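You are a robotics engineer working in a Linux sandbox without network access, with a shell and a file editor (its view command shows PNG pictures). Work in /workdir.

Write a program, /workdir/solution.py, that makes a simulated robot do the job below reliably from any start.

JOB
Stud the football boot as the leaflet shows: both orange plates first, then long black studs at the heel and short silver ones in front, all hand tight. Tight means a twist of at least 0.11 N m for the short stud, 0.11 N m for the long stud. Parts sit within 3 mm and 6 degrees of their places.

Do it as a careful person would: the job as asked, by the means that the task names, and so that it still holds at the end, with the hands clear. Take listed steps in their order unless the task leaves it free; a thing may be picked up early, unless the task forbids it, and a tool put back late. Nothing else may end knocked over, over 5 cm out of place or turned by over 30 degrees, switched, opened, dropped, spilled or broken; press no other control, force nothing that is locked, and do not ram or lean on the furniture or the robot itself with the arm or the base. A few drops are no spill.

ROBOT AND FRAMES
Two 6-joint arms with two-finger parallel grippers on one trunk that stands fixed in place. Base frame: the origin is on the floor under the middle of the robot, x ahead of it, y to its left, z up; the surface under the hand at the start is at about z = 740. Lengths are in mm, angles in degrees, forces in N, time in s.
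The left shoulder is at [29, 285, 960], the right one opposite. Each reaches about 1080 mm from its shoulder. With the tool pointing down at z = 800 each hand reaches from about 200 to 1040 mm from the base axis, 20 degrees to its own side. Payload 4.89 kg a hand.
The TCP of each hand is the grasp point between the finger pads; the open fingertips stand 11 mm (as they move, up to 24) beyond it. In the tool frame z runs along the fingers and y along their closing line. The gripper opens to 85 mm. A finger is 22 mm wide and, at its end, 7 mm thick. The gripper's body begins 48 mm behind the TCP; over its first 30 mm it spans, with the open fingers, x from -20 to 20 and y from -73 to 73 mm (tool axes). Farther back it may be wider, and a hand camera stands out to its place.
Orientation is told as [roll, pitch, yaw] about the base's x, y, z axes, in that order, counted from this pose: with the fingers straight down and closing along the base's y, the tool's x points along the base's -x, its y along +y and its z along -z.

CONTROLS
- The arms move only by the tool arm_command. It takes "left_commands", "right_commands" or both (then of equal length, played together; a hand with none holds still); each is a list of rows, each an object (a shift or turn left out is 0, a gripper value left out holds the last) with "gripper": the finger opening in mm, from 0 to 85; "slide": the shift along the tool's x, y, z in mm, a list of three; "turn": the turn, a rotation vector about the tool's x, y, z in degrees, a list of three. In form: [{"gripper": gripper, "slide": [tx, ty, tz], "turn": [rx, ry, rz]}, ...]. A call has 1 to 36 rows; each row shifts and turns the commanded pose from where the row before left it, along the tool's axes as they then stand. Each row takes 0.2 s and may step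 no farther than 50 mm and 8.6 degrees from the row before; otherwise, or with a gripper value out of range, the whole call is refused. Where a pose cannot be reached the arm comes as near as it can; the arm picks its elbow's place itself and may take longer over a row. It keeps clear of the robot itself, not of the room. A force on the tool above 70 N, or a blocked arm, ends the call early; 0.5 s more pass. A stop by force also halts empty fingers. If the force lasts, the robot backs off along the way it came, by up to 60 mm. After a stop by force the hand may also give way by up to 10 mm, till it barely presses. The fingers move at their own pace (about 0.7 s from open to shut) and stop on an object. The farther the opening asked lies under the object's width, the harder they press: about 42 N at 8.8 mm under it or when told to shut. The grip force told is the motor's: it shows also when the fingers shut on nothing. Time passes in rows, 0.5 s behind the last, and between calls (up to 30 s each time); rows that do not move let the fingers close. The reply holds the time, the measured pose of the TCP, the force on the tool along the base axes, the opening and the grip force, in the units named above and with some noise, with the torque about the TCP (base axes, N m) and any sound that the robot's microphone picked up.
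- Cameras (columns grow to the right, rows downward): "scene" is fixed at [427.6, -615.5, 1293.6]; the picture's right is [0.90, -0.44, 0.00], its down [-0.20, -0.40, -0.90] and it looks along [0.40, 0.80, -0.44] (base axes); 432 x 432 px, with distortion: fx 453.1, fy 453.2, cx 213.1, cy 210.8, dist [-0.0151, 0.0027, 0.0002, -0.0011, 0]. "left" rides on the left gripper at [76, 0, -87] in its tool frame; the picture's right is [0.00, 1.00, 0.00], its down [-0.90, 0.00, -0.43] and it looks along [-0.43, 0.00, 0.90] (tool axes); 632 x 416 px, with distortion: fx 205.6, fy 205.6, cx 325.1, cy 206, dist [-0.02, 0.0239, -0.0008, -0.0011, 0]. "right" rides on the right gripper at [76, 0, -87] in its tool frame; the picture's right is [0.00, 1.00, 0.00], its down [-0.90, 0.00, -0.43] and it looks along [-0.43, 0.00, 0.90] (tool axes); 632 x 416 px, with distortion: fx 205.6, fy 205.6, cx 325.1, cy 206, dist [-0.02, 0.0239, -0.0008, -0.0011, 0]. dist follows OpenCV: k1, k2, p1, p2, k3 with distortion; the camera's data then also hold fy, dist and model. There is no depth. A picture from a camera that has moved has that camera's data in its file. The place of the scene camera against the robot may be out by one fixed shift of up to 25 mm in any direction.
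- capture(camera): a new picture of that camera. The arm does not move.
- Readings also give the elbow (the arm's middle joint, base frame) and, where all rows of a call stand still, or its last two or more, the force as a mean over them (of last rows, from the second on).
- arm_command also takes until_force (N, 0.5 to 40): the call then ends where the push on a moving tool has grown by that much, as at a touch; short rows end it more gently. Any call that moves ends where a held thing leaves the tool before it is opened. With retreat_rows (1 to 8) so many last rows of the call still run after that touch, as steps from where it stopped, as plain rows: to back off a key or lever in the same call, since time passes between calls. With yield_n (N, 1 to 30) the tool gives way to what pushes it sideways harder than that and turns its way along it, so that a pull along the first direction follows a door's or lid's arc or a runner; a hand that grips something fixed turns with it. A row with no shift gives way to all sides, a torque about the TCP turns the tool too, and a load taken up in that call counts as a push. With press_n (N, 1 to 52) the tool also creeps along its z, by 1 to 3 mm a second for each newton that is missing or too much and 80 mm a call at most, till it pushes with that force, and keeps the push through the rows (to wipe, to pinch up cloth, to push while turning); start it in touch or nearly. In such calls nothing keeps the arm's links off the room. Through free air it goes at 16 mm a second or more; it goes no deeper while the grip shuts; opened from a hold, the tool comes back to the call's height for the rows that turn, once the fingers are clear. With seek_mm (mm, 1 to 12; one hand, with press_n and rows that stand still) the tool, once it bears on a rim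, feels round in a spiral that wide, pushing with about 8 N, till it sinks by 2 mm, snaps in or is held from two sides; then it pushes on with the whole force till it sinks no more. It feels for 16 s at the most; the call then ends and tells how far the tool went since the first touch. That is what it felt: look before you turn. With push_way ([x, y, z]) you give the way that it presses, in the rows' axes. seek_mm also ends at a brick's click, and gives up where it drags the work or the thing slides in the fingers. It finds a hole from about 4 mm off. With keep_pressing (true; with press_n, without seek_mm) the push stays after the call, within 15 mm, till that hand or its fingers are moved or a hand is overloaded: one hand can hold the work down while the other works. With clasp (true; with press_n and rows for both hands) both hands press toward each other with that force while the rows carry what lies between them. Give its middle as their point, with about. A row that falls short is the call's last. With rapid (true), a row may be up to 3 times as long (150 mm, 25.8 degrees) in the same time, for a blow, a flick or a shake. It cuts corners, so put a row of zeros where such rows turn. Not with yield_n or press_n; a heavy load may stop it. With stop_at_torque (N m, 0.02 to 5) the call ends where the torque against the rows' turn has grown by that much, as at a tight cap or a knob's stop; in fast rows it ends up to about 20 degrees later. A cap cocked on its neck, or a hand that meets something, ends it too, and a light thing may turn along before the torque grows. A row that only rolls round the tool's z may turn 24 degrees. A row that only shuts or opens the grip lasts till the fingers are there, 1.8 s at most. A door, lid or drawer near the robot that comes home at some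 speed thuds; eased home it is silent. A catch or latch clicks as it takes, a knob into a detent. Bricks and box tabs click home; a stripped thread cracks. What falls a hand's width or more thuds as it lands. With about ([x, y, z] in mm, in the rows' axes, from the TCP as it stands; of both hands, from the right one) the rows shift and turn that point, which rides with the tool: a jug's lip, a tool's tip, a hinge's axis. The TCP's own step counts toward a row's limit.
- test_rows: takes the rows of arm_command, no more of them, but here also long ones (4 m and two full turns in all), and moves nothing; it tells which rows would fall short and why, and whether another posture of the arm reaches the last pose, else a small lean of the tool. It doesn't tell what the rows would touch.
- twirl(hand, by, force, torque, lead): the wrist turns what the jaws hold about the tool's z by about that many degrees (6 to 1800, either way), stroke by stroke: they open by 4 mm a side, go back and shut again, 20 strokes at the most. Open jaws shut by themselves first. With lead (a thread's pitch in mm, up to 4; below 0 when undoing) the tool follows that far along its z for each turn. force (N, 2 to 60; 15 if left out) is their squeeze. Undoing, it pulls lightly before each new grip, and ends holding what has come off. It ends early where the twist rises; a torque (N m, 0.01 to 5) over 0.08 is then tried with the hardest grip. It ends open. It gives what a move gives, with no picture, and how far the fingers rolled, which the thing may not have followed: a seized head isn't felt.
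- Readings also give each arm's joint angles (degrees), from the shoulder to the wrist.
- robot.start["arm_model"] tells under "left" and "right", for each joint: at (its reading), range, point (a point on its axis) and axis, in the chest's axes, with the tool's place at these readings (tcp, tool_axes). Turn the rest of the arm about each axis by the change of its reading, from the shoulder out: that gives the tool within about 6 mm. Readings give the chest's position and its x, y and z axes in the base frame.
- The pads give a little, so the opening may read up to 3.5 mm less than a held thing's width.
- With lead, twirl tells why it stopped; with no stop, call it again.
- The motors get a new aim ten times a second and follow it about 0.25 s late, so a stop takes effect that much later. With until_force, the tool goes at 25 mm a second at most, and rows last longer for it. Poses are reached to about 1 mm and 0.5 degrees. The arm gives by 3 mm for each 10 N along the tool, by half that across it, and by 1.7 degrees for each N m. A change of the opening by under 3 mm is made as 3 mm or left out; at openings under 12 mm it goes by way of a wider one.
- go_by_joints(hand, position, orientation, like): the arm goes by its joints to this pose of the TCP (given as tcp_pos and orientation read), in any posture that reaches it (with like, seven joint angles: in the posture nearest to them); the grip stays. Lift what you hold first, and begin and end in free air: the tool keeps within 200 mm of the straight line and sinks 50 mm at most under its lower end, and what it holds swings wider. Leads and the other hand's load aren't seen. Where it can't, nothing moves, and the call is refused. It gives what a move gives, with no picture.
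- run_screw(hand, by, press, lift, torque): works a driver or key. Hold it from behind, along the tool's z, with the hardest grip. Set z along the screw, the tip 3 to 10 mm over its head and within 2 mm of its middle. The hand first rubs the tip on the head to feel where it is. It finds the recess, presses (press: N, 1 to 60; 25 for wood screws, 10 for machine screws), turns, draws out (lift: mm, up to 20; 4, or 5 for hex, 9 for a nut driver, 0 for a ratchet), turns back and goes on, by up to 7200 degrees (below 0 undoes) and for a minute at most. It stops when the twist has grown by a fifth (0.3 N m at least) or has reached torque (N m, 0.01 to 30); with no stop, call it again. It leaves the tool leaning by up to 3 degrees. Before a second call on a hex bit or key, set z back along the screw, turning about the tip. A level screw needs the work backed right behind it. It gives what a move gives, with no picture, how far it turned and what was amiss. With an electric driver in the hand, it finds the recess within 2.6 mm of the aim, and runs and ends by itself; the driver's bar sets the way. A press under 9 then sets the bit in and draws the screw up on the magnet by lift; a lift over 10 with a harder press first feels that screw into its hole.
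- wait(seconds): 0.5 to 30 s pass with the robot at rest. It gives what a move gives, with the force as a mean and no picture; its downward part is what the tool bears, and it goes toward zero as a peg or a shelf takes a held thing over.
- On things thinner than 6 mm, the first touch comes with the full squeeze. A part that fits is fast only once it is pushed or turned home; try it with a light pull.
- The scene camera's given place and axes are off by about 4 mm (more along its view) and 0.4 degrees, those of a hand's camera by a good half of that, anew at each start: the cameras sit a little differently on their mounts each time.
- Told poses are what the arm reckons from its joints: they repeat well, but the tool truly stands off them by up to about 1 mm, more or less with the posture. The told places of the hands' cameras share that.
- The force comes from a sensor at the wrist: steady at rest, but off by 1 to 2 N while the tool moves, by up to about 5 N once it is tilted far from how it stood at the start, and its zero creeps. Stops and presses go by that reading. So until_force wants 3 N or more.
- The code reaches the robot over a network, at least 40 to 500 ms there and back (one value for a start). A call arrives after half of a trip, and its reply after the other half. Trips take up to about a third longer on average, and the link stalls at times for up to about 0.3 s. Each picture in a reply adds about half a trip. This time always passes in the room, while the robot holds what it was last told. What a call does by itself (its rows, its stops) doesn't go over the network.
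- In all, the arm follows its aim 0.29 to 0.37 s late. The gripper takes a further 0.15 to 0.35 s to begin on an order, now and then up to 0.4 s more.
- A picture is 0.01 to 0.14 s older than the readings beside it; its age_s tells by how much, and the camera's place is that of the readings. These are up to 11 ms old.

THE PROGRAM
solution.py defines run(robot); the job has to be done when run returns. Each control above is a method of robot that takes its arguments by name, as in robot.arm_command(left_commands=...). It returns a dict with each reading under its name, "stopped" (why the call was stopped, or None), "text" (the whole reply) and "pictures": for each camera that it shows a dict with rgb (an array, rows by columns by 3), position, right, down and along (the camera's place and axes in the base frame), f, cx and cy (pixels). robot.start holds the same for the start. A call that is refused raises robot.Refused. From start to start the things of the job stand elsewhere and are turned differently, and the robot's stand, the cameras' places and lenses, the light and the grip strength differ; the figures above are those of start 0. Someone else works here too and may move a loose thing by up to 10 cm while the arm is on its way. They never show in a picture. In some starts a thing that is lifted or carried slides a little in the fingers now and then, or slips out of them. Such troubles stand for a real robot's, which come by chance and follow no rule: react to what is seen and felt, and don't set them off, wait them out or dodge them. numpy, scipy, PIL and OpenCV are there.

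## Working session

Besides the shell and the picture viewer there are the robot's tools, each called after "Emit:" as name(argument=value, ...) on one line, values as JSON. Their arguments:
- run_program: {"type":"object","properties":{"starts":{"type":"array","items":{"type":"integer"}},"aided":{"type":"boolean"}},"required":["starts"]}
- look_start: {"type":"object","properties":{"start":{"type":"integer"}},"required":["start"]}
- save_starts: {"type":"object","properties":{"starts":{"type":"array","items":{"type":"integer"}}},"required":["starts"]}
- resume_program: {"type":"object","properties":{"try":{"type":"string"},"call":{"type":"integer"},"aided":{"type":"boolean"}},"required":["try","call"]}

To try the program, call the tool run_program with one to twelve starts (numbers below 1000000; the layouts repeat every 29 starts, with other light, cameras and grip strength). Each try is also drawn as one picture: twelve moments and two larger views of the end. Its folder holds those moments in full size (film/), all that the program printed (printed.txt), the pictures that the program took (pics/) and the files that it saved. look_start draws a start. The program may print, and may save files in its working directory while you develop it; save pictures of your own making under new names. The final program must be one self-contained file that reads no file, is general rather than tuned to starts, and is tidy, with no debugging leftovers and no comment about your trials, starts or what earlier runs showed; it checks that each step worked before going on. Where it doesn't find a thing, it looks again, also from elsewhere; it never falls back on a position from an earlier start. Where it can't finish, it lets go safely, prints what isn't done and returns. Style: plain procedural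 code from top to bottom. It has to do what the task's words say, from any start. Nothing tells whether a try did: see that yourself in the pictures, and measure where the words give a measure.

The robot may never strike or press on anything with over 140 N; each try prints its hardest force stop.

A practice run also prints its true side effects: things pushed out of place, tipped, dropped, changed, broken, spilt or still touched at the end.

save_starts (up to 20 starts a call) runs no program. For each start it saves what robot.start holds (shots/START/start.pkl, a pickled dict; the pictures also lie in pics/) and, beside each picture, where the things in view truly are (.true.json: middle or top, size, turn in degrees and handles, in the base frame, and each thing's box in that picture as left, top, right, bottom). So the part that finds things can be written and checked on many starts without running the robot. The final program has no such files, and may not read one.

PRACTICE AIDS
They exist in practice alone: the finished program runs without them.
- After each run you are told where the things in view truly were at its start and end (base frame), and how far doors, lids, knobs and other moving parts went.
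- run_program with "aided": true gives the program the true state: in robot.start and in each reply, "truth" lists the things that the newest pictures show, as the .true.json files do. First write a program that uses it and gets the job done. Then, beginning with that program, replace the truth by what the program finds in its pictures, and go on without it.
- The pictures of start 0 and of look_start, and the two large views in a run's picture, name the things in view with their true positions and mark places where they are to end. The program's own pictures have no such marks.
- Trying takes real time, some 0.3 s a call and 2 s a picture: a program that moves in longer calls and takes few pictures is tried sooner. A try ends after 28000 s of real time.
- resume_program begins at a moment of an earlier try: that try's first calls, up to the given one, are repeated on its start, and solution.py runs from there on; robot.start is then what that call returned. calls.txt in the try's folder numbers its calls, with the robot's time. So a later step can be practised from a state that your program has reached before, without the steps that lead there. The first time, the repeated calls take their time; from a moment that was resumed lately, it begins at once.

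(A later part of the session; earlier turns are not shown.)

```bash
cd /workdir && cat src/60_handling.py src/65_plates.py src/70_studs.py src/90_run.py
```

```text
# ---------------------------------------------------------------- taking and putting down
# A hold tells which hand has which part: the part's origin in the tool frame, the hand's
# lean less the part's, and whether the part points the opposite way to the hand.

def hold_of(hand, name, pose, part):
    reverse = abs(wrap(part[3] - pose[3])) > 90
    return {"hand": hand, "name": name, "reverse": reverse,
            "offset": ((part[:3] - pose[:3]) @ axes_of(pose)) * [1, 0, 1],
            "angle": wrap(pose[4] - (flipped(part) if reverse else part)[4])}


def held_pose(hold):
    """Where the held part is now."""
    pose = measured_pose(hold["hand"])
    part = shifted(pose, measured_axes(hold["hand"]) @ hold["offset"]) - [0, 0, 0, 0, hold["angle"]]
    return flipped(part) if hold["reverse"] else part


def carrying(hold, part):
    """The hand's pose at which the held part has this pose."""
    part = flipped(part) if hold["reverse"] else part
    yaw = wrap(part[3], ahead_at(hold["hand"], part))
    return holding(part[:3], yaw, wrap(part[4] + hold["angle"]), hold["offset"])


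def pad_offset(name, across, *placings):
    """Where a point of a part lies in the tool frame when the pads reach as far over it as they may.
    Each placing is the hand's lean and the point's height above the lowest that a finger may come."""
    beyond = [(11 * abs(np.sin(lean)) - across * np.sin(lean) - height) / np.cos(lean)
              for lean, height in ((np.radians(lean), height) for lean, height in placings)]
    return np.array([across, 0, fingertip(WIDTH[name]) + max(-5.0, *beyond)])


def grips(hand, name):
    return abs(reading(hand, "finger_gap") - WIDTH[name]) < 5.5


def refit(view, name, part, partly_hidden):
    """A resting part's pose, measured afresh near where it should be, or None if it is not there."""
    if name in PLATES:
        pose, quality = fit_plate([view], name, part, [1.5, 1.5, 0, 2, 0])
        log("   refit", name, r1(pose - part, 2), r1(quality, 2))
        return pose if quality > 0.11 else None
    score, pose = fit_stud([view], name, stud_middle(name, part), part[4:], 4.5, 0, part[3:4])[0]
    log("   refit", name, r1(pose - part), r1(score), partly_hidden)
    if score > 20:
        return pose
    return part if partly_hidden and score > 8 else None


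def take(hold, part, squeezed, way, cloud):
    """Come along the way, see that the part is still there, grip it and lift it.
    The part's second pose is the one that the closing fingers will turn it to."""
    hand, name = hold["hand"], hold["name"]
    travel(hand, way, OPENING[name])
    view = look(hand)
    seen = refit(view, name, part, not in_sight(view["position"], part[:3], cloud))
    if seen is None or distance(seen, part) > 5:
        raise Trouble("it is no longer where it was seen")
    seen = squeezed + seen - part
    pose = carrying(hold, seen)
    forward = axes_of(pose)[:, 2]
    move(hand, shifted(pose, -16 * forward), step=10)
    if feel(hand, 16 * forward):
        if np.linalg.norm(aim(hand) - pose) > 5:
            raise Trouble("the fingers met something on their way to it")
        move(hand, shifted(aim(hand), (fingertip(OPENING[name]) - fingertip(WIDTH[name]) - 0.5) * forward))
    play(hand, [0.0])
    if not grips(hand, name):
        raise Trouble("the fingers missed it")
    STATE["hold"] = hold_of(hand, name, measured_pose(hand), seen)
    move(hand, shifted(aim(hand), 10 * UP), step=5)


def let_go(hand, opening):
    play(hand, [opening])
    STATE["hold"] = None
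    take_measured_as_aim(hand)


def free_places():
    """Places on the bare table that both hands reach, the handiest first."""
    view = STATE["overview"]
    bare, points = from_above(view, (sum(tints(view)) < 0.2) * past_boot(view), TABLE, 3.0)
    room = 3.0 * cv2.distanceTransform((bare > 0.5).astype(np.uint8), cv2.DIST_L2, 5)
    handy = on_boot([[-60, -170, TABLE]])[0]
    places = [point for point in points[::8, ::8][room[::8, ::8] > 62]
              if all(distance(point, stud) > 62 for stud in STATE["studs"])
              and all(reachable(hand, np.append(point + 30 * UP, [ahead_at(hand, point), 0]), 15) for hand in HANDS)]
    return sorted(places, key=lambda place: distance(place, handy))[:25]


def staging_tilt(angle):
    """The most upright tilt at which a stud held at this angle can be put down, and the hand's lean for it."""
    for rest in (STANDING, LEANING, LYING, HEAD_DOWN):
        tilt = -rest if angle > 0 else rest
        lean = np.clip(wrap(tilt + angle), -32, 32)
        if abs(wrap(tilt + angle) - lean) <= {STANDING: 0, LEANING: 16, LYING: 30, HEAD_DOWN: 90}[rest]:
            return rest, lean


def set_down():
    """Put the held part on a free place of the table, from where either hand can take it."""
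    hold = STATE["hold"]
    hand, name = hold["hand"], hold["name"]
    rest, lean = (None, hold["angle"]) if name in PLATES else staging_tilt(hold["angle"])
    height = 0.0 if name in PLATES else rest_height(name, rest)
    turns = (0, 30, -30, 90, -90, 160, -160)
    for place in free_places():
        cloud = surroundings([STATE["overview"]], place)
        for turn in turns if lean >= hold["angle"] or name in PLATES else turns[::-1]:
            pose = holding(place + (height + 8) * UP, ahead_at(hand, place) + turn, lean, hold["offset"])
            way = way_in(hand, pose, OPENING[name], cloud)
            if way:
                travel(hand, way + [pose])
                feel(hand, -16 * UP, 3.0)
                let_go(hand, OPENING[name])
                STATE["last_seen"][name] = place
                rise(hand)
                return
    raise Trouble("there is no free place to put it down")


def lower_and_release():
    """Put down what is held: on a free place, or else right below. If it is gone, note where."""
    hand, name = STATE["hold"]["hand"], STATE["hold"]["name"]
    for put_down in (set_down, lambda: feel(hand, (TABLE - aim(hand)[2]) * UP)):
        play(hand, [0.0])
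        if STATE["hold"] and reading(hand, "finger_gap") > 3:
            try:
                put_down()
                break
            except Trouble:
                take_measured_as_aim(hand)
    if STATE["hold"]:
        STATE["last_seen"][name] = aim(hand)[:3]
        let_go(hand, OPENING[name])


def withdraw():
    """After trouble: free the fingers and lift both hands clear."""
    if STATE["hold"]:
        lower_and_release()
    for hand in HANDS:
        if reading(hand, "grasp_force") > 5:
            let_go(hand, min(85.0, reading(hand, "finger_gap") + 7))
        if aim(hand)[2] < TRAVEL - 2:
            rise(hand)


# ---------------------------------------------------------------- fitting the plates

def plate_seats(hand, name):
    """The poses in which a plate sits on the boot."""
    boot, (x, y, yaw) = STATE["boots"][hand], PLATES[name]["place"]
    middle = placed(np.array([[x, y, SOLE]]), boot)[0]
    return [np.append(middle, [boot[3] + yaw + turn, 0]) for turn in PLATES[name]["alike"]]


def way_to_seat(hold, cloud):
    """The seat that the held plate can be brought to, and the hand's way there; or None."""
    for seat in sorted(plate_seats(hold["hand"], hold["name"]),
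                       key=lambda seat: abs(posture(hold["hand"], carrying(hold, seat))["roll"])):
        way = way_in(hold["hand"], shifted(carrying(hold, seat), 2 * UP), OPENING[hold["name"]], cloud)
        if way:
            return seat, way
    return None


def plan_plate(name, plate):
    """The best hold on a plate and the way to it. One that reaches the boot comes before one that does not."""
    cloud, choices = fixed_cloud(), []
    for hand, part, lean in itertools.product(HANDS, (plate, flipped(plate)), (0, 8, -8, 16, -16, 24, -24)):
        offset = pad_offset(name, 4.0 * np.sign(lean), (lean, -PLATES[name]["ledge"] - 0.8))
        pose = holding(plate[:3], wrap(part[3], ahead_at(hand, plate)), lean, offset)
        hold = hold_of(hand, name, pose, plate)
        way = way_in(hand, shifted(pose, 1.5 * UP), OPENING[name], cloud)
        if way:
            cost = abs(lean) + 0.02 * abs(posture(hand, pose)["roll"]) + 3 * (hand != STATE["overview"]["hand"])
            choices.append((cost + (0 if way_to_seat(hold, cloud) else 100), hold, way))
    if not choices:
        raise Trouble("neither hand can get at it")
    return min(choices, key=lambda choice: choice[0])[1:]


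def is_seated(view, name):
    for seat in plate_seats(view["hand"], name):
        pose, quality = fit_plate([view], name, seat, [1.5, 1.5, 1.5, 2, 0])
        log("   seated?", r1(pose - seat, 2), r1(quality, 2))
        if quality > 0.12 and distance(pose, seat) < 2.6 and abs(pose[2] - SOLE) < 3 and abs(pose[3] - seat[3]) < 4:
            return True
    return False


def measure_held_plate():
    """Measure how the plate sits in the fingers now."""
    hand, name = STATE["hold"]["hand"], STATE["hold"]["name"]
    pose, quality = fit_plate([look(hand)], name, held_pose(STATE["hold"]), [1.5, 1.5, 1.5, 2, 2])
    log("   held", name, r1(pose - held_pose(STATE["hold"]), 2), r1(quality, 2))
    if quality < 0.11 or not grips(hand, name):
        raise Trouble("it no longer sits properly in the fingers")
    hold = hold_of(hand, name, measured_pose(hand), pose)
    if np.linalg.norm(hold["offset"] - STATE["hold"]["offset"]) > 1.5 or abs(hold["angle"] - STATE["hold"]["angle"]) > 2:
        STATE["hold"] = hold


def seat_plate():
    """Lower the held plate over its bosses till it rests on the sole; False if the hand can't get there."""
    hand, name = STATE["hold"]["hand"], STATE["hold"]["name"]
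    plan = way_to_seat(STATE["hold"], fixed_cloud())
    if not plan:
        return False
    seat, way = plan
    travel(hand, way)
    for nudge in NUDGES:
        measure_held_plate()
        pose = carrying(STATE["hold"], shifted(seat, np.append(2.2 * nudge, 9)))
        arrive(hand, pose)
        touched = feel(hand, -13 * UP)
        log("   touch", touched, r1(held_pose(STATE["hold"]) - seat, 2))
        if touched and held_pose(STATE["hold"])[2] < SOLE + 2.4:
            let_go(hand, OPENING[name])
            return True
        move(hand, pose, step=5)
    raise Trouble("it does not go down over its bosses")


def fit_plate_to_boot(name):
    """One round of work on a plate; True once a picture shows it seated."""
    plate = find_plate(name)
    if not is_seated(STATE["overview"], name):
        hold, way = plan_plate(name, plate)
        take(hold, plate, plate, way, fixed_cloud())
        if not seat_plate():
            set_down()
            return False
        seat = STATE["last_seen"][name] = plate_seats(hold["hand"], name)[0]
        above = np.append(seat[:2], [950, aim(hold["hand"])[3], 0])
        if not is_seated(look_from(hold["hand"], shifted(above, 30 * heading(above[3]))), name):
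            raise Trouble("the picture does not show it seated")
    return True


# ---------------------------------------------------------------- fitting the studs

def socket_of(hand, number):
    return placed(at_height(SOCKETS[[number]], MOUTH), STATE["boots"][hand])[0]


def turning_arc(hand, point, lean, offset, cloud):
    """The longest run of poses, in the sense that tightens, in which the hand can circle a point that
    has this offset in the tool frame. At its two ends there is also room to open the fingers."""
    yaws = ahead_at(hand, point) + np.linspace(164, -164, 43)
    poses = [holding(point, yaw, lean, offset) for yaw in yaws]
    runs = itertools.groupby(poses, lambda pose: is_clear(hand, pose, WIDTH["short"], cloud))
    arc = max([list(run) for clear, run in runs if clear], key=len, default=[])
    for end in (0, -1):
        while arc and clearance(hand, arc[end], STROKE_OPENING + 3, cloud) < 5.5:
            arc.pop(end)
    return arc


def span(arc):
    return arc[0][3] - arc[-1][3] if arc else 0.0


def starting_arc(hold, number, cloud):
    """The arc through which the held stud can be turned on its socket."""
    if abs(hold["angle"]) > 27:
        return []
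    point = socket_of(hold["hand"], number) + (THREAD_LENGTH - 0.5) * UP
    return turning_arc(hold["hand"], point, hold["angle"], hold["offset"], cloud)


def stud_holds(hand, kind, stud, ground):
    """Ways to hold a resting stud, for its socket or only for putting it down elsewhere. Each has its
    cost, whether it is meant for the socket, the hand, its pose, and the stud's pose once it is squeezed."""
    axis = upright(*stud[3:])
    point, ahead = stud[:3] + 2 * axis, ahead_at(hand, stud)
    yaws = list(ahead + np.arange(-165, 166, 15.0))
    if stud[4] % 180:
        yaws += [wrap(stud[3], ahead), wrap(stud[3] + 180, ahead)]
    for yaw, lean in itertools.product(yaws, range(-56, 41, 8)):
        tilt = np.degrees(np.arctan2(-axis @ heading(yaw), axis[2]))
        askew, angle = np.degrees(np.arcsin(abs(axis @ heading(yaw + 90)))), wrap(lean - tilt)
        part = np.append(point - 2 * upright(yaw, tilt), [yaw, tilt])
        rest = staging_tilt(angle)[0]
        cost = (0.6 * abs(angle) + 0.4 * abs(lean) + 3 * max(0, abs(lean) - 32) + 2 * askew
                + 0.02 * abs(yaw - ahead) + 3 * (hand != STATE["overview"]["hand"]))
        uses = [(False, 60 + rest, [(angle, 4.8)] if rest == STANDING else [])] if askew < 50 else []
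        if askew < 20 and abs(angle) <= 25:
            uses.append((True, 0, [(angle, 3.0)]))
        for (direct, extra, put), across in itertools.product(uses, (0, 3.5, -3.5, 7, -7)):
            offset = pad_offset(kind, across, (lean, point[2] - ground - 1.7), *put)
            beyond = offset[2] - fingertip(WIDTH[kind])
            if beyond < (4 if abs(angle) < 35 else -2):
                yield (cost + extra + 3 * max(beyond, -4) + abs(across), direct, hand,
                       holding(point, yaw, lean, offset), part)


def plan_stud(kind, number, stud, ground, cloud):
    """The best hold on a stud, the stud's pose in line with it, and the way there."""
    choices = [choice for hand in HANDS for choice in stud_holds(hand, kind, stud, ground)]
    boot_cloud, spans = fixed_cloud(), {}
    for cost, direct, hand, pose, part in sorted(choices, key=lambda choice: choice[0]):
        hold = hold_of(hand, kind, pose, part)
        key = (hand, round(hold["angle"] / 2), *hold["offset"].round())
        if spans.get(key, 360) < 90 and direct:
            continue
        way = way_in(hand, pose, OPENING[kind], cloud)
        if way and direct:
            spans[key] = span(starting_arc(hold, number, boot_cloud))
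        if way and (not direct or spans[key] >= 90):
            log("   plan", r1(cost), direct, hand, r1(pose), r1(part), r1(hold["offset"]), r1(spans.get(key, 0)))
            return hold, part, way
    raise Trouble("neither hand can get at it")


def has_caught(hand):
    """Whether the held stud stays down when the hand pulls lightly."""
    pose, height = aim(hand), reading(hand, "tcp_pos")[2]
    play(hand, [shifted(pose, lift * UP) for lift in (2.0, 4.0, 4.0, 4.0)])
    log("   pull", r1(reading(hand, "ft_force")), r1(reading(hand, "tcp_pos")[2] - height, 2))
    return reading(hand, "tcp_pos")[2] - height < 1.5


def start_thread(number):
    """Set the held stud on its socket and turn it till the thread catches; False if the hand can't."""
    hand, kind = STATE["hold"]["hand"], STATE["hold"]["name"]
    arc = starting_arc(STATE["hold"], number, fixed_cloud())
    if span(arc) < 55:
        return False
    arc = arc[max(0, len(arc) // 2 - 6):][:13]
    travel(hand, [shifted(arc[0], HOVER * UP)])
    for nudge in NUDGES[:5]:
        above = shifted(arc[0], np.append(1.8 * nudge, 11))
        arrive(hand, above)
        if not feel(hand, -18 * UP) or not grips(hand, kind):
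            raise Trouble("it does not meet its socket")
        shift = aim(hand)[:3] - arc[0][:3] - 1.2 * UP
        log("   touch", r1(shift, 2))
        stopped = play(hand, [shifted(pose, shift) for pose in arc])
        if has_caught(hand) and grips(hand, kind):
            STATE["turned"][number] = arc[0][3] - aim(hand)[3]
            log("   caught", STATE["turned"][number])
            let_go(hand, STROKE_OPENING + 3)
            return True
        if stopped:
            raise Trouble(stopped)
        move(hand, *[shifted(pose, above[:3] - arc[0][:3]) for pose in arc[::-1]])
    raise Trouble("its thread does not catch")


def stroke_arc(number):
    """The hand and the arc for tightening a stud: as upright and as long as can be had."""
    cloud, choices = fixed_cloud(), []
    for lean in (0, 6, 12, 18, 24, 30):
        for hand in HANDS:
            offset = pad_offset("short", 0, (lean, 1.3))
            arc = turning_arc(hand, socket_of(hand, number) + 6 * UP, lean, offset, cloud)
            choices.append((span(arc) - 3 * lean + 20 * (aim(hand)[2] < TRAVEL), hand, arc))
        _, hand, arc = max(choices, key=lambda choice: choice[0])
        if span(arc) >= 140:
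            break
    if span(arc) < 50:
        raise Trouble("neither hand can turn it there")
    return hand, arc


def tighten(number, kind):
    """Turn a started stud in, stroke by stroke, till a slow turn with a fresh grip meets the full twist."""
    hand, arc = stroke_arc(number)
    stroke = arc[1:] if arc[0][4] else between(arc[0], arc[-1], 1, 23.5)
    travel(hand, [shifted(arc[0], 22 * UP)], STROKE_OPENING + 3)
    snug = False
    while STATE["turned"][number] < 9 * 360:
        arrive(hand, shifted(arc[0], 10 * UP))
        if feel(hand, -10 * UP, 6.0):
            raise Trouble("the fingers met something on their way to it")
        play(hand, [0.0])
        if not grips(hand, kind):
            break
        stopped = play(hand, along(arc[:4], 1, 1.5) if snug else stroke, stop_at_torque=TIGHT if snug else SNUG)
        STATE["turned"][number] += arc[0][3] - aim(hand)[3]
        log("   turned", r1(STATE["turned"][number]), stopped)
        resisted = bool(stopped) and "torque" in stopped
        let_go(hand, STROKE_OPENING)
        if resisted and snug:
            return True
        snug = resisted
        back = [pose for pose in [arc[0], *stroke][::-1] if pose[3] > aim(hand)[3] - 4]
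        lifted = [shifted(pose, 10 * UP) for pose in back]
        if play(hand, along([aim(hand), shifted(aim(hand), 10 * UP), lifted[0]], 10) + lifted[1:]):
            raise Trouble("the hand was held up on its way back")
    del STATE["turned"][number]
    raise Trouble("it does not come tight")


def fit_stud_to_boot(number, kind):
    """One round of work on a stud; True once it is tight in its socket."""
    if number not in STATE["turned"]:
        stud, ground, cloud = find_stud(kind)
        hold, part, way = plan_stud(kind, number, stud, ground, cloud)
        take(hold, stud, part, way, cloud)
        if not start_thread(number):
            set_down()
            return False
    return tighten(number, kind)


# ---------------------------------------------------------------- the job

def begin(robot):
    STATE.clear()
    STATE.update(robot=robot, reply=robot.start, aim={}, aim_axes={}, mount={}, boots={}, hold=None,
                 way_out={hand: [] for hand in HANDS}, done=[], turned={}, studs=[], no_stud=[],
                 arms={hand: arm_sizes(robot.start, hand) for hand in HANDS})
    for hand in HANDS:
        take_measured_as_aim(hand)
        calibrate_camera(hand, robot.start["pictures"][hand])


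def persist(what, step, *arguments):
    """Repeat a step till it tells that it is done, backing off after each trouble."""
    for _ in range(10):
        try:
            if step(*arguments):
                return True
        except Trouble as trouble:
            print("%s: %s." % (what, trouble))
            log("TROUBLE", what, trouble)
            try:
                withdraw()
            except Trouble as trouble:
                print("Backing off: %s." % trouble)
                log("TROUBLE backing off", trouble)
    return False


def run(robot):
    begin(robot)
    if persist("The boot", find_boot):
        left, right = on_boot(at_height(LOOKOUTS[1::-1], TABLE))
        STATE["last_seen"] = {"forefoot": left, "heel": left, "short": right, "long": right}
        for name in PLATES:
            if not persist("The %s plate" % name, fit_plate_to_boot, name):
                break
            STATE["done"].append(name)
        else:
            for number, kind in STUD_ORDER:
                if persist("The %s stud for socket %d" % (kind, number + 1), fit_stud_to_boot, number, kind):
                    STATE["done"].append(number)
    for hand in HANDS:
        persist("The %s hand" % hand, lambda: park(hand) or True)
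    missing = ["the %s plate" % name for name in PLATES if name not in STATE["done"]]
    missing += ["the %s stud in socket %d" % (kind, number + 1) for number, kind in STUD_ORDER if number not in STATE["done"]]
    print("Not done: %s." % ", ".join(missing) if missing else "Both plates are on and all six studs are tight.")
```

Emit:
run_program(starts=[60,69,58], aided=true)

```text
start 60: the program ran to its end; ended at 468 s after 253 calls; force stops 0; side effects: none; picture: runs/015_start60/film.png
truly, at the start (base frame, mm): forefoot plate middle [797.0, 382.0, 768.0], turned -67.0 degrees; heel plate middle [891.0, 423.0, 762.0], turned -67.0 degrees; short stud middle [737.0, -60.0, 765.0], turned -59.0 degrees; short stud middle [789.0, -146.0, 765.0], turned -59.0 degrees; short stud middle [841.0, 4.0, 749.0], turned 120.0 degrees; short stud middle [809.0, -75.0, 765.0], turned -59.0 degrees; long stud middle [763.0, -103.0, 768.0], turned -59.0 degrees; long stud middle [835.0, -118.0, 768.0], turned -59.0 degrees
truly, at the end (base frame, mm): forefoot plate middle [872.0, 94.0, 898.0], turned -90.0 degrees; heel plate middle [874.0, 238.0, 893.0], turned -90.0 degrees; short stud middle [737.0, -60.0, 765.0], turned -59.0 degrees; short stud middle [845.0, 123.0, 900.0], turned -103.0 degrees; short stud middle [841.0, 4.0, 749.0], turned 120.0 degrees; short stud middle [809.0, -75.0, 765.0], turned -59.0 degrees; long stud middle [763.0, -103.0, 768.0], turned -59.0 degrees; long stud middle [835.0, -118.0, 768.0], turned -59.0 degrees; stud holder middle [786.0, -89.0, 750.0], turned -59.0 degrees; boot leaflet middle [1152.0, 141.0, 873.0], turned -90.0 degrees; plate rest middle [838.0, 400.0, 750.0], turned -67.0 degrees
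The forefoot plate: stopped in row 7 (left hand): the held thing left the tool; the commanded pose is now the measured one.
The forefoot plate: the fingers met something on their way to it.
The forefoot plate: the fingers met something on their way to it.
The forefoot plate: the fingers met something on their way to it.
The forefoot plate: the fingers met something on their way to it.
dev time limit

start 69: the program ran to its end; ended at 332 s after 180 calls; force stops 0; side effects: none; picture: runs/015_start69/film.png
truly, at the start (base frame, mm): forefoot plate middle [718.0, 148.0, 768.0], turned -84.0 degrees; heel plate middle [820.0, 160.0, 762.0], turned -84.0 degrees; short stud middle [789.0, -228.0, 765.0], turned -87.0 degrees; short stud middle [794.0, -328.0, 765.0], turned -87.0 degrees; short stud middle [843.0, -226.0, 765.0], turned -87.0 degrees; short stud middle [845.0, -276.0, 765.0], turned -87.0 degrees; long stud middle [791.0, -278.0, 768.0], turned -87.0 degrees; long stud middle [880.0, -309.0, 751.0], turned -33.0 degrees; plate rest middle [763.0, 154.0, 750.0], turned -84.0 degrees
truly, at the end (base frame, mm): forefoot plate middle [871.0, -119.0, 898.0], turned -90.0 degrees; heel plate middle [873.0, 26.0, 893.0], turned 90.0 degrees; short stud middle [789.0, -228.0, 765.0], turned -87.0 degrees; short stud middle [794.0, -328.0, 765.0], turned -87.0 degrees; short stud middle [845.0, -89.0, 901.0], turned 32.0 degrees; short stud middle [845.0, -276.0, 765.0], turned -87.0 degrees; long stud middle [791.0, -278.0, 768.0], turned -87.0 degrees; long stud middle [880.0, -309.0, 751.0], turned -33.0 degrees; stud holder middle [818.0, -277.0, 750.0], turned -87.0 degrees; boot leaflet middle [1145.0, -74.0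, 873.0], turned -93.0 degrees; plate rest middle [763.0, 154.0, 750.0], turned -84.0 degrees; rail rest middle [377.0, 648.0, 749.0], turned -45.0 degrees
dev time limit

start 58: the program ran to its end; ended at 438 s after 234 calls; force stops 0; side effects: none; picture: runs/015_start58/film.png
truly, at the start (base frame, mm): forefoot plate middle [739.0, 244.0, 768.0], turned -87.0 degrees; heel plate middle [842.0, 251.0, 762.0], turned -87.0 degrees; short stud middle [746.0, -61.0, 765.0], turned -101.0 degrees; short stud middle [727.0, -159.0, 765.0], turned -101.0 degrees; short stud middle [897.0, -141.0, 750.0], turned 120.0 degrees; short stud middle [789.0, -120.0, 765.0], turned -101.0 degrees; long stud middle [736.0, -110.0, 768.0], turned -101.0 degrees; long stud middle [779.0, -169.0, 768.0], turned -101.0 degrees; plate rest middle [784.0, 248.0, 750.0], turned -87.0 degrees
truly, at the end (base frame, mm): forefoot plate middle [837.0, -13.0, 898.0], turned -90.0 degrees; heel plate middle [838.0, 132.0, 893.0], turned -90.0 degrees; short stud middle [810.0, 17.0, 900.0], turned -158.0 degrees; short stud middle [727.0, -159.0, 765.0], turned -101.0 degrees; short stud middle [897.0, -141.0, 750.0], turned 120.0 degrees; short stud middle [789.0, -120.0, 765.0], turned -101.0 degrees; long stud middle [736.0, -110.0, 768.0], turned -101.0 degrees; long stud middle [779.0, -169.0, 768.0], turned -101.0 degrees; stud holder middle [763.0, -115.0, 750.0], turned -101.0 degrees; plate rest middle [784.0, 248.0, 750.0], turned -87.0 degrees; boot leaflet middle [1116.0, 35.0, 873.0], turned -90.0 degrees
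The heel plate: the fingers missed it.
The heel plate: the fingers missed it.
dev time limit
```

```bash
cd /workdir && for s in 60 69 58; do echo == $s; grep -A3 -E "zeros|twists|hold \[|   tr " runs/015_start$s/log.txt | grep -v "^#" | cut -c1-1200; tail -30 runs/015_start$s/log.txt | grep -v "^#" | cut -c1-1200 | head -0; done
```

```text
== 60
   zeros [0.01, 0.01, 0.02, 0.01, 0.02, 0.01]
--
   twists [0.02, 0.05, 0.03, 0.03, 0.04, 0.06, 0.05, 0.04, 0.06, 0.09, 0.06, 0.07, 0.08, 0.06, 0.07, 0.09, 0.1, 0.07, 0.1, 0.07, 0.08, 0.07, 0.07, 0.08, 0.1, 0.07, 0.08, 0.1, 0.08, 0.04, 0.05, 0.09, 0.1, 0.1, 0.09, 0.08, 0.08, 0.05, 0.09]
--
   hold [0.05, 0.04, 0.03, 0.03]
   tr [{'name': 'short stud', 'centre': [845.0, 123.0, 900.0], 'size': [19.0, 19.0, 19.0], 'yaw': -102.0, 'tilt': 0, 'foot_top_z': [891.0, 910.0]}]
--
   zeros [0.0, 0.01, 0.0]
t: 468.1
left_tcp_pos: [844.2, 123.0, 926.8]
--
   tr [{'name': 'short stud', 'centre': [845.0, 123.0, 900.0], 'size': [19.0, 19.0, 19.0], 'yaw': -103.0, 'tilt': 0, 'foot_top_z': [891.0, 910.0]}]
END
== 69
   zeros [0.01, 0.02, 0.03, 0.01, 0.02, 0.01]
--
   twists [0.05, 0.05, 0.05, 0.05, 0.04, 0.03, 0.01, 0.05, 0.03, 0.04, 0.04, 0.03, 0.05, 0.03, 0.05, 0.03, 0.03, 0.03, 0.04, 0.04, 0.03, 0.05, 0.05, 0.05, 0.03, 0.06, 0.05, 0.05, 0.08, 0.02, 0.03, 0.04, 0.05, 0.03, 0.05, 0.05, 0.04, 0.05, 0.04]
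--
   hold [0.03, 0.03, 0.04, 0.03]
   tr [{'name': 'short stud', 'centre': [845.0, -89.0, 902.0], 'size': [19.0, 19.0, 19.0], 'yaw': 91.0, 'tilt': 0, 'foot_top_z': [892.0, 911.0]}]
--
   zeros [0.02, 0.03, 0.02]
t: 331.8
left_tcp_pos: [501.6, 398.9, 1082.3]
--
   tr [{'name': 'short stud', 'centre': [845.0, -89.0, 901.0], 'size': [19.0, 19.0, 19.0], 'yaw': 32.0, 'tilt': 0, 'foot_top_z': [892.0, 911.0]}]
END
== 58
   zeros [0.05, 0.04, 0.04, 0.04, 0.04, 0.04]
--
   twists [0.07, 0.06, 0.03, 0.06, 0.06, 0.09, 0.06, 0.09, 0.11, 0.1, 0.14, 0.13, 0.09, 0.13, 0.12, 0.16, 0.13, 0.17, 0.15, 0.15, 0.13, 0.12, 0.14, 0.16, 0.2, 0.17, 0.14, 0.15, 0.14, 0.12, 0.16, 0.14, 0.16, 0.07, 0.04, 0.09, 0.16, 0.23, 0.33]
--
   hold [0.16, 0.33, 0.24, 0.1]
   tr [{'name': 'short stud', 'centre': [810.0, 17.0, 900.0], 'size': [19.0, 19.0, 19.0], 'yaw': -158.0, 'tilt': 0, 'foot_top_z': [891.0, 910.0]}]
--
   zeros [0.01, 0.01, 0.01]
t: 437.8
left_tcp_pos: [499.7, 397.2, 1081.4]
--
   tr [{'name': 'short stud', 'centre': [810.0, 17.0, 900.0], 'size': [19.0, 19.0, 19.0], 'yaw': -158.0, 'tilt': 0, 'foot_top_z': [891.0, 910.0]}]
END
```

```bash
cd /workdir && grep -n -B12 -A6 TROUBLE runs/015_start60/log.txt | cut -c1-260 | head -150
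```

```text
36-   plate forefoot [795.5, 381.9, 760.0, -70.2, 0.0] [795.5, 380.9, 760.4, -66.8, 0.0] 0.21
37-   seated? [0.56, -5.44, 4.12, -1.25, 0.0] 0.01
38-#34 t66.4 l n12  [795.9, 381.3, 965.9] [-0.1, 0.0, -67.1] F [1.3, 1.0, 0.6] T [-0.14, 0.2, 0.0] g 85.1 0.1 
39-#35 t67.9 l n1  [795.9, 381.2, 966.0] [-0.1, 0.0, -67.0] F [1.3, 1.0, 0.4] T [-0.15, 0.2, 0.0] g 31.5 0.0 
40-#36 t70.3 l n8  [795.6, 381.4, 821.8] [-0.1, 0.0, -67.0] F [0.4, 0.3, -0.4] T [-0.04, 0.05, 0.0] g 31.5 0.0 
41-#37 capture left
42-   refit forefoot [0.47, -0.38, 0.0, 0.0, 0.0] 0.22
43-#38 t71.8 l n3  [796.4, 380.5, 808.5] [-0.1, 0.0, -67.0] F [1.4, 0.8, 0.3] T [-0.11, 0.19, 0.0] g 31.5 0.2 
44-#39 t74.1 l n8 {'until_force': 4.0} [796.5, 380.7, 792.2] [-0.1, 0.0, -67.0] F [0.3, 0.8, 0.3] T [-0.11, 0.06, 0.0] g 31.5 0.1 
45-#40 t75.7 l n1  [796.4, 380.7, 792.0] [-0.2, 0.0, -67.0] F [0.4, 0.9, 0.4] T [-0.14, 0.09, 0.02] g 9.9 20.5 
46-#41 t77.0 l n3  [796.3, 380.6, 802.2] [-0.1, 0.0, -67.0] F [0.0, 0.7, -0.7] T [-0.08, -0.01, -0.01] g 9.9 20.6 
47-#42 t78.8 l n18  [795.2, 380.8, 920.4] [0.0, -0.1, -67.0] F [0.3, 0.5, -0.3] T [-0.09, 0.06, -0.01] g 0.0 16.6 STOP stopped in row 7 (left hand): the held thing left the tool; the commanded pose is now the measured one
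48:TROUBLE The forefoot plate stopped in row 7 (left hand): the held thing left the tool; the commanded pose is now the measured one
49-#43 t79.7 l n1  [795.5, 381.3, 920.1] [-0.1, 0.0, -67.0] F [0.0, 0.5, 0.1] T [-0.09, -0.01, -0.02] g 0.0 16.8 
50-#44 t80.7 l n1  [795.5, 381.3, 920.1] [-0.1, 0.0, -67.0] F [0.1, 0.7, 0.1] T [-0.12, 0.02, -0.02] g 0.0 16.8 
51-#45 t82.2 l n1  [795.5, 381.3, 920.1] [-0.1, 0.0, -67.0] F [0.1, 0.7, 0.2] T [-0.11, 0.01, -0.01] g 32.0 0.0 
52-#46 t83.7 l n4  [795.6, 380.5, 964.8] [-0.1, 0.0, -67.0] F [0.8, 0.9, -0.3] T [-0.14, 0.11, 0.0] g 32.0 0.1 
53-#47 t86.9 l n12  [813.9, 403.6, 1000.0] [-0.1, -0.1, 9.2] F [0.0, 0.4, 0.0] T [-0.07, -0.01, -0.01] g 32.0 0.1 
54-#48 t88.6 l n1  [813.9, 403.5, 999.9] [-0.1, -0.1, 9.2] F [-0.4, 0.2, 0.2] T [-0.03, -0.06, 0.0] g 85.1 0.0 
55-#49 t89.7 l n2  [813.9, 403.5, 999.9] [-0.1, -0.1, 9.2] F [0.0, 0.5, 0.2] T [-0.07, 0.0, 0.0] g 85.1 0.0 
56-#50 capture left
57-   plate forefoot [815.5, 383.9, 740.0, -70.2, 0.0] [812.2, 385.1, 751.6, -75.5, 0.0] 0.18
58-   seated? [0.38, -7.88, 2.62, -4.0, 0.0] 0.01
59-#51 t94.0 l n13  [812.5, 384.7, 964.9] [-0.2, 0.0, -75.3] F [0.1, 1.6, 0.9] T [-0.24, 0.01, 0.02] g 85.1 0.1 
60-#52 t95.8 l n1  [812.5, 384.7, 964.9] [-0.2, 0.0, -75.3] F [0.1, 1.7, 0.6] T [-0.25, 0.01, 0.02] g 32.4 0.1 
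61-#53 t98.4 l n9  [812.2, 383.9, 811.4] [-0.2, 0.0, -75.3] F [0.8, 0.9, 0.2] T [-0.13, 0.12, 0.0] g 32.4 0.1 
62-#54 capture left
63-   refit forefoot [-0.38, -1.88, 0.0, 1.25, 0.0] 0.12
64-#55 t99.9 l n3  [812.3, 382.4, 798.0] [-0.3, 0.0, -74.1] F [0.4, 1.0, -0.3] T [-0.15, 0.06, 0.01] g 32.4 0.1 
65-#56 t102.0 l n8 {'until_force': 4.0} [812.4, 382.4, 788.7] [-0.3, 0.0, -74.1] F [0.7, 0.3, 0.7] T [-0.09, 0.09, 0.0] g 32.4 0.3 STOP stopped in row 7 (left hand): the force on the tool changed by as much as was asked; the commanded pose now lies on the row'
66:TROUBLE The forefoot plate the fingers met something on their way to it
67-#57 t104.9 l n11  [812.2, 384.4, 965.0] [-0.1, 0.0, -75.5] F [-0.1, 0.1, -0.3] T [-0.02, -0.02, -0.02] g 32.4 0.0 
68-#58 t108.2 l n13  [813.4, 403.0, 1000.7] [0.0, -0.2, 8.9] F [0.4, 0.6, 0.1] T [-0.09, 0.03, -0.02] g 32.4 0.1 
69-#59 t110.0 l n1  [813.4, 402.9, 1000.7] [0.0, -0.2, 8.8] F [0.3, 0.4, 0.1] T [-0.07, 0.04, -0.01] g 85.1 0.1 
70-#60 t111.1 l n2  [813.4, 402.9, 1000.7] [0.0, -0.2, 8.8] F [0.3, 0.4, 0.2] T [-0.07, 0.02, -0.01] g 85.1 0.1 
71-#61 capture left
72-   plate forefoot [815.5, 383.9, 740.0, -70.2, 0.0] [812.4, 384.9, 751.2, -75.5, 0.0] 0.18
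73-   seated? [0.75, -5.62, 4.12, 1.0, 0.0] 0.01
74-#62 t115.5 l n13  [812.8, 383.5, 965.1] [-0.1, -0.1, -75.7] F [0.7, 0.7, 0.5] T [-0.1, 0.1, 0.0] g 85.1 0.0 
75-#63 t117.4 l n1  [812.8, 383.6, 965.2] [-0.1, -0.1, -75.7] F [0.7, 0.7, 0.4] T [-0.1, 0.1, 0.0] g 32.4 0.1 
76-#64 t119.9 l n9  [812.8, 384.2, 811.8] [-0.1, -0.1, -75.7] F [0.9, 0.9, -0.1] T [-0.14, 0.13, 0.0] g 32.4 0.0 
77-#65 capture left
78-   refit forefoot [-0.47, -1.59, 0.0, 1.0, 0.0] 0.12
79-#66 t121.5 l n3  [812.5, 382.1, 797.9] [-0.1, -0.1, -74.5] F [-0.1, 1.2, -0.1] T [-0.15, 0.0, 0.01] g 32.4 0.1 
80-#67 t123.6 l n8 {'until_force': 4.0} [812.7, 382.3, 788.6] [-0.1, -0.1, -74.5] F [0.2, 0.4, 1.0] T [-0.08, 0.05, -0.01] g 32.4 0.0 STOP stopped in row 8 (left hand): the force on the tool changed by as much as was asked; the commanded pose now lies on the r
81:TROUBLE The forefoot plate the fingers met something on their way to it
82-#68 t126.5 l n11  [812.4, 384.3, 965.3] [0.0, -0.1, -75.5] F [1.2, 1.5, -0.4] T [-0.21, 0.17, -0.01] g 32.4 0.1 
83-#69 t129.8 l n13  [813.4, 403.6, 1000.0] [0.1, -0.2, 8.9] F [0.6, 1.0, 0.2] T [-0.15, 0.07, -0.01] g 32.4 0.0 
84-#70 t131.6 l n1  [813.4, 403.4, 999.9] [0.1, -0.2, 8.8] F [0.6, 0.8, 0.2] T [-0.11, 0.07, -0.01] g 85.1 0.1 
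85-#71 t132.7 l n2  [813.4, 403.4, 999.9] [0.1, -0.2, 8.8] F [0.6, 0.8, -0.1] T [-0.11, 0.07, -0.01] g 85.1 0.1 
86-#72 capture left
87-   plate forefoot [815.5, 383.9, 740.0, -70.2, 0.0] [812.5, 384.9, 751.2, -75.5, 0.0] 0.18
88-   seated? [2.25, -7.88, 2.25, 0.5, 0.0] 0.02
89-#73 t137.0 l n13  [812.6, 383.9, 964.9] [0.0, -0.1, -75.6] F [0.0, 0.1, 0.1] T [-0.01, 0.01, 0.0] g 85.1 0.2 
90-#74 t138.9 l n1  [812.6, 384.1, 964.9] [-0.1, -0.1, -75.5] F [0.0, 0.3, 0.2] T [-0.02, 0.01, 0.01] g 31.5 0.1 
91-#75 t141.5 l n9  [812.9, 384.3, 811.1] [-0.1, -0.1, -75.5] F [-0.1, 0.8, 0.4] T [-0.13, -0.03, 0.01] g 31.5 0.0 
92-#76 capture left
93-   refit forefoot [-0.09, -1.59, 0.0, 1.5, 0.0] 0.12
94-#77 t143.0 l n3  [812.8, 382.9, 797.8] [-0.1, -0.1, -73.9] F [-0.2, 1.5, 0.4] T [-0.21, -0.02, 0.0] g 31.5 0.0 
95-#78 t145.2 l n8 {'until_force': 4.0} [813.1, 382.7, 788.9] [-0.1, -0.1, -73.9] F [-0.1, 0.8, 0.8] T [-0.16, 0.02, -0.01] g 31.5 0.1 STOP stopped in row 8 (left hand): the force on the tool changed by as much as was asked; the commanded pose now lies on the 
96:TROUBLE The forefoot plate the fingers met something on their way to it
97-#79 t148.1 l n11  [812.7, 384.1, 964.5] [-0.1, -0.1, -75.4] F [1.4, 0.3, -0.5] T [-0.05, 0.19, -0.01] g 31.5 0.1 
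98-#80 t151.4 l n13  [813.6, 403.5, 999.7] [-0.3, 0.0, 8.9] F [0.1, 1.1, -0.2] T [-0.15, 0.0, 0.0] g 31.5 0.0 
99-#81 t153.1 l n1  [813.6, 403.3, 999.7] [-0.3, 0.0, 8.8] F [0.2, 0.8, -0.2] T [-0.12, 0.02, 0.0] g 84.9 0.0 
100-#82 t154.3 l n2  [813.5, 403.3, 999.7] [-0.3, 0.0, 8.8] F [-0.1, 1.0, 0.0] T [-0.15, -0.02, -0.01] g 84.9 0.1 
101-#83 capture left
102-   plate forefoot [815.5, 383.9, 740.0, -70.2, 0.0] [812.2, 384.9, 752.4, -75.5, 0.0] 0.18
103-   seated? [0.75, -6.75, 3.0, 0.5, 0.0] 0.02
104-#84 t158.6 l n13  [812.4, 384.0, 964.3] [-0.1, 0.0, -75.7] F [0.5, 0.9, 0.2] T [-0.13, 0.05, 0.01] g 84.9 0.0 
105-#85 t160.5 l n1  [812.4, 383.9, 964.3] [-0.1, 0.0, -75.7] F [0.4, 0.6, 0.2] T [-0.09, 0.04, 0.0] g 31.5 0.0 
106-#86 t163.0 l n9  [812.5, 383.9, 811.9] [-0.2, 0.0, -75.7] F [-0.1, 0.2, 0.0] T [-0.03, -0.01, 0.0] g 31.5 0.1 
107-#87 capture left
108-   refit forefoot [-0.28, -1.59, 0.0, 1.25, 0.0] 0.13
109-#88 t164.6 l n3  [812.1, 381.8, 798.6] [-0.2, 0.0, -74.1] F [0.9, 0.6, 0.5] T [-0.08, 0.12, 0.01] g 31.5 0.1 
110-#89 t166.6 l n8 {'until_force': 4.0} [812.1, 381.9, 788.8] [-0.2, 0.0, -74.1] F [0.7, 0.7, 1.1] T [-0.13, 0.15, 0.01] g 32.0 0.4 STOP stopped in row 7 (left hand): the force on the tool changed by as much as was asked; the commanded pose now lies on the ro
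111:TROUBLE The forefoot plate the fingers met something on their way to it
112-#90 t169.6 l n11  [812.0, 384.1, 964.3] [0.0, -0.1, -75.6] F [0.2, 1.3, -0.2] T [-0.18, 0.02, -0.02] g 31.5 0.2 
113-#91 t172.9 l n13  [813.8, 402.9, 1000.3] [-0.2, 0.0, 9.1] F [1.0, 0.3, 0.3] T [-0.05, 0.15, -0.01] g 31.5 0.2 
114-#92 t174.4 l n1  [813.7, 402.8, 1000.1] [-0.2, 0.0, 9.1] F [1.0, 0.9, 0.0] T [-0.14, 0.15, -0.02] g 84.9 0.0 
115-#93 t175.5 l n2  [813.7, 402.8, 1000.1] [-0.2, 0.0, 9.1] F [1.2, 1.1, -0.1] T [-0.15, 0.17, -0.01] g 84.9 0.1 
116-#94 capture left
117-   plate forefoot [815.5, 383.9, 740.0, -70.2, 0.0] [812.7, 384.6, 753.1, -75.8, 0.0] 0.18
```

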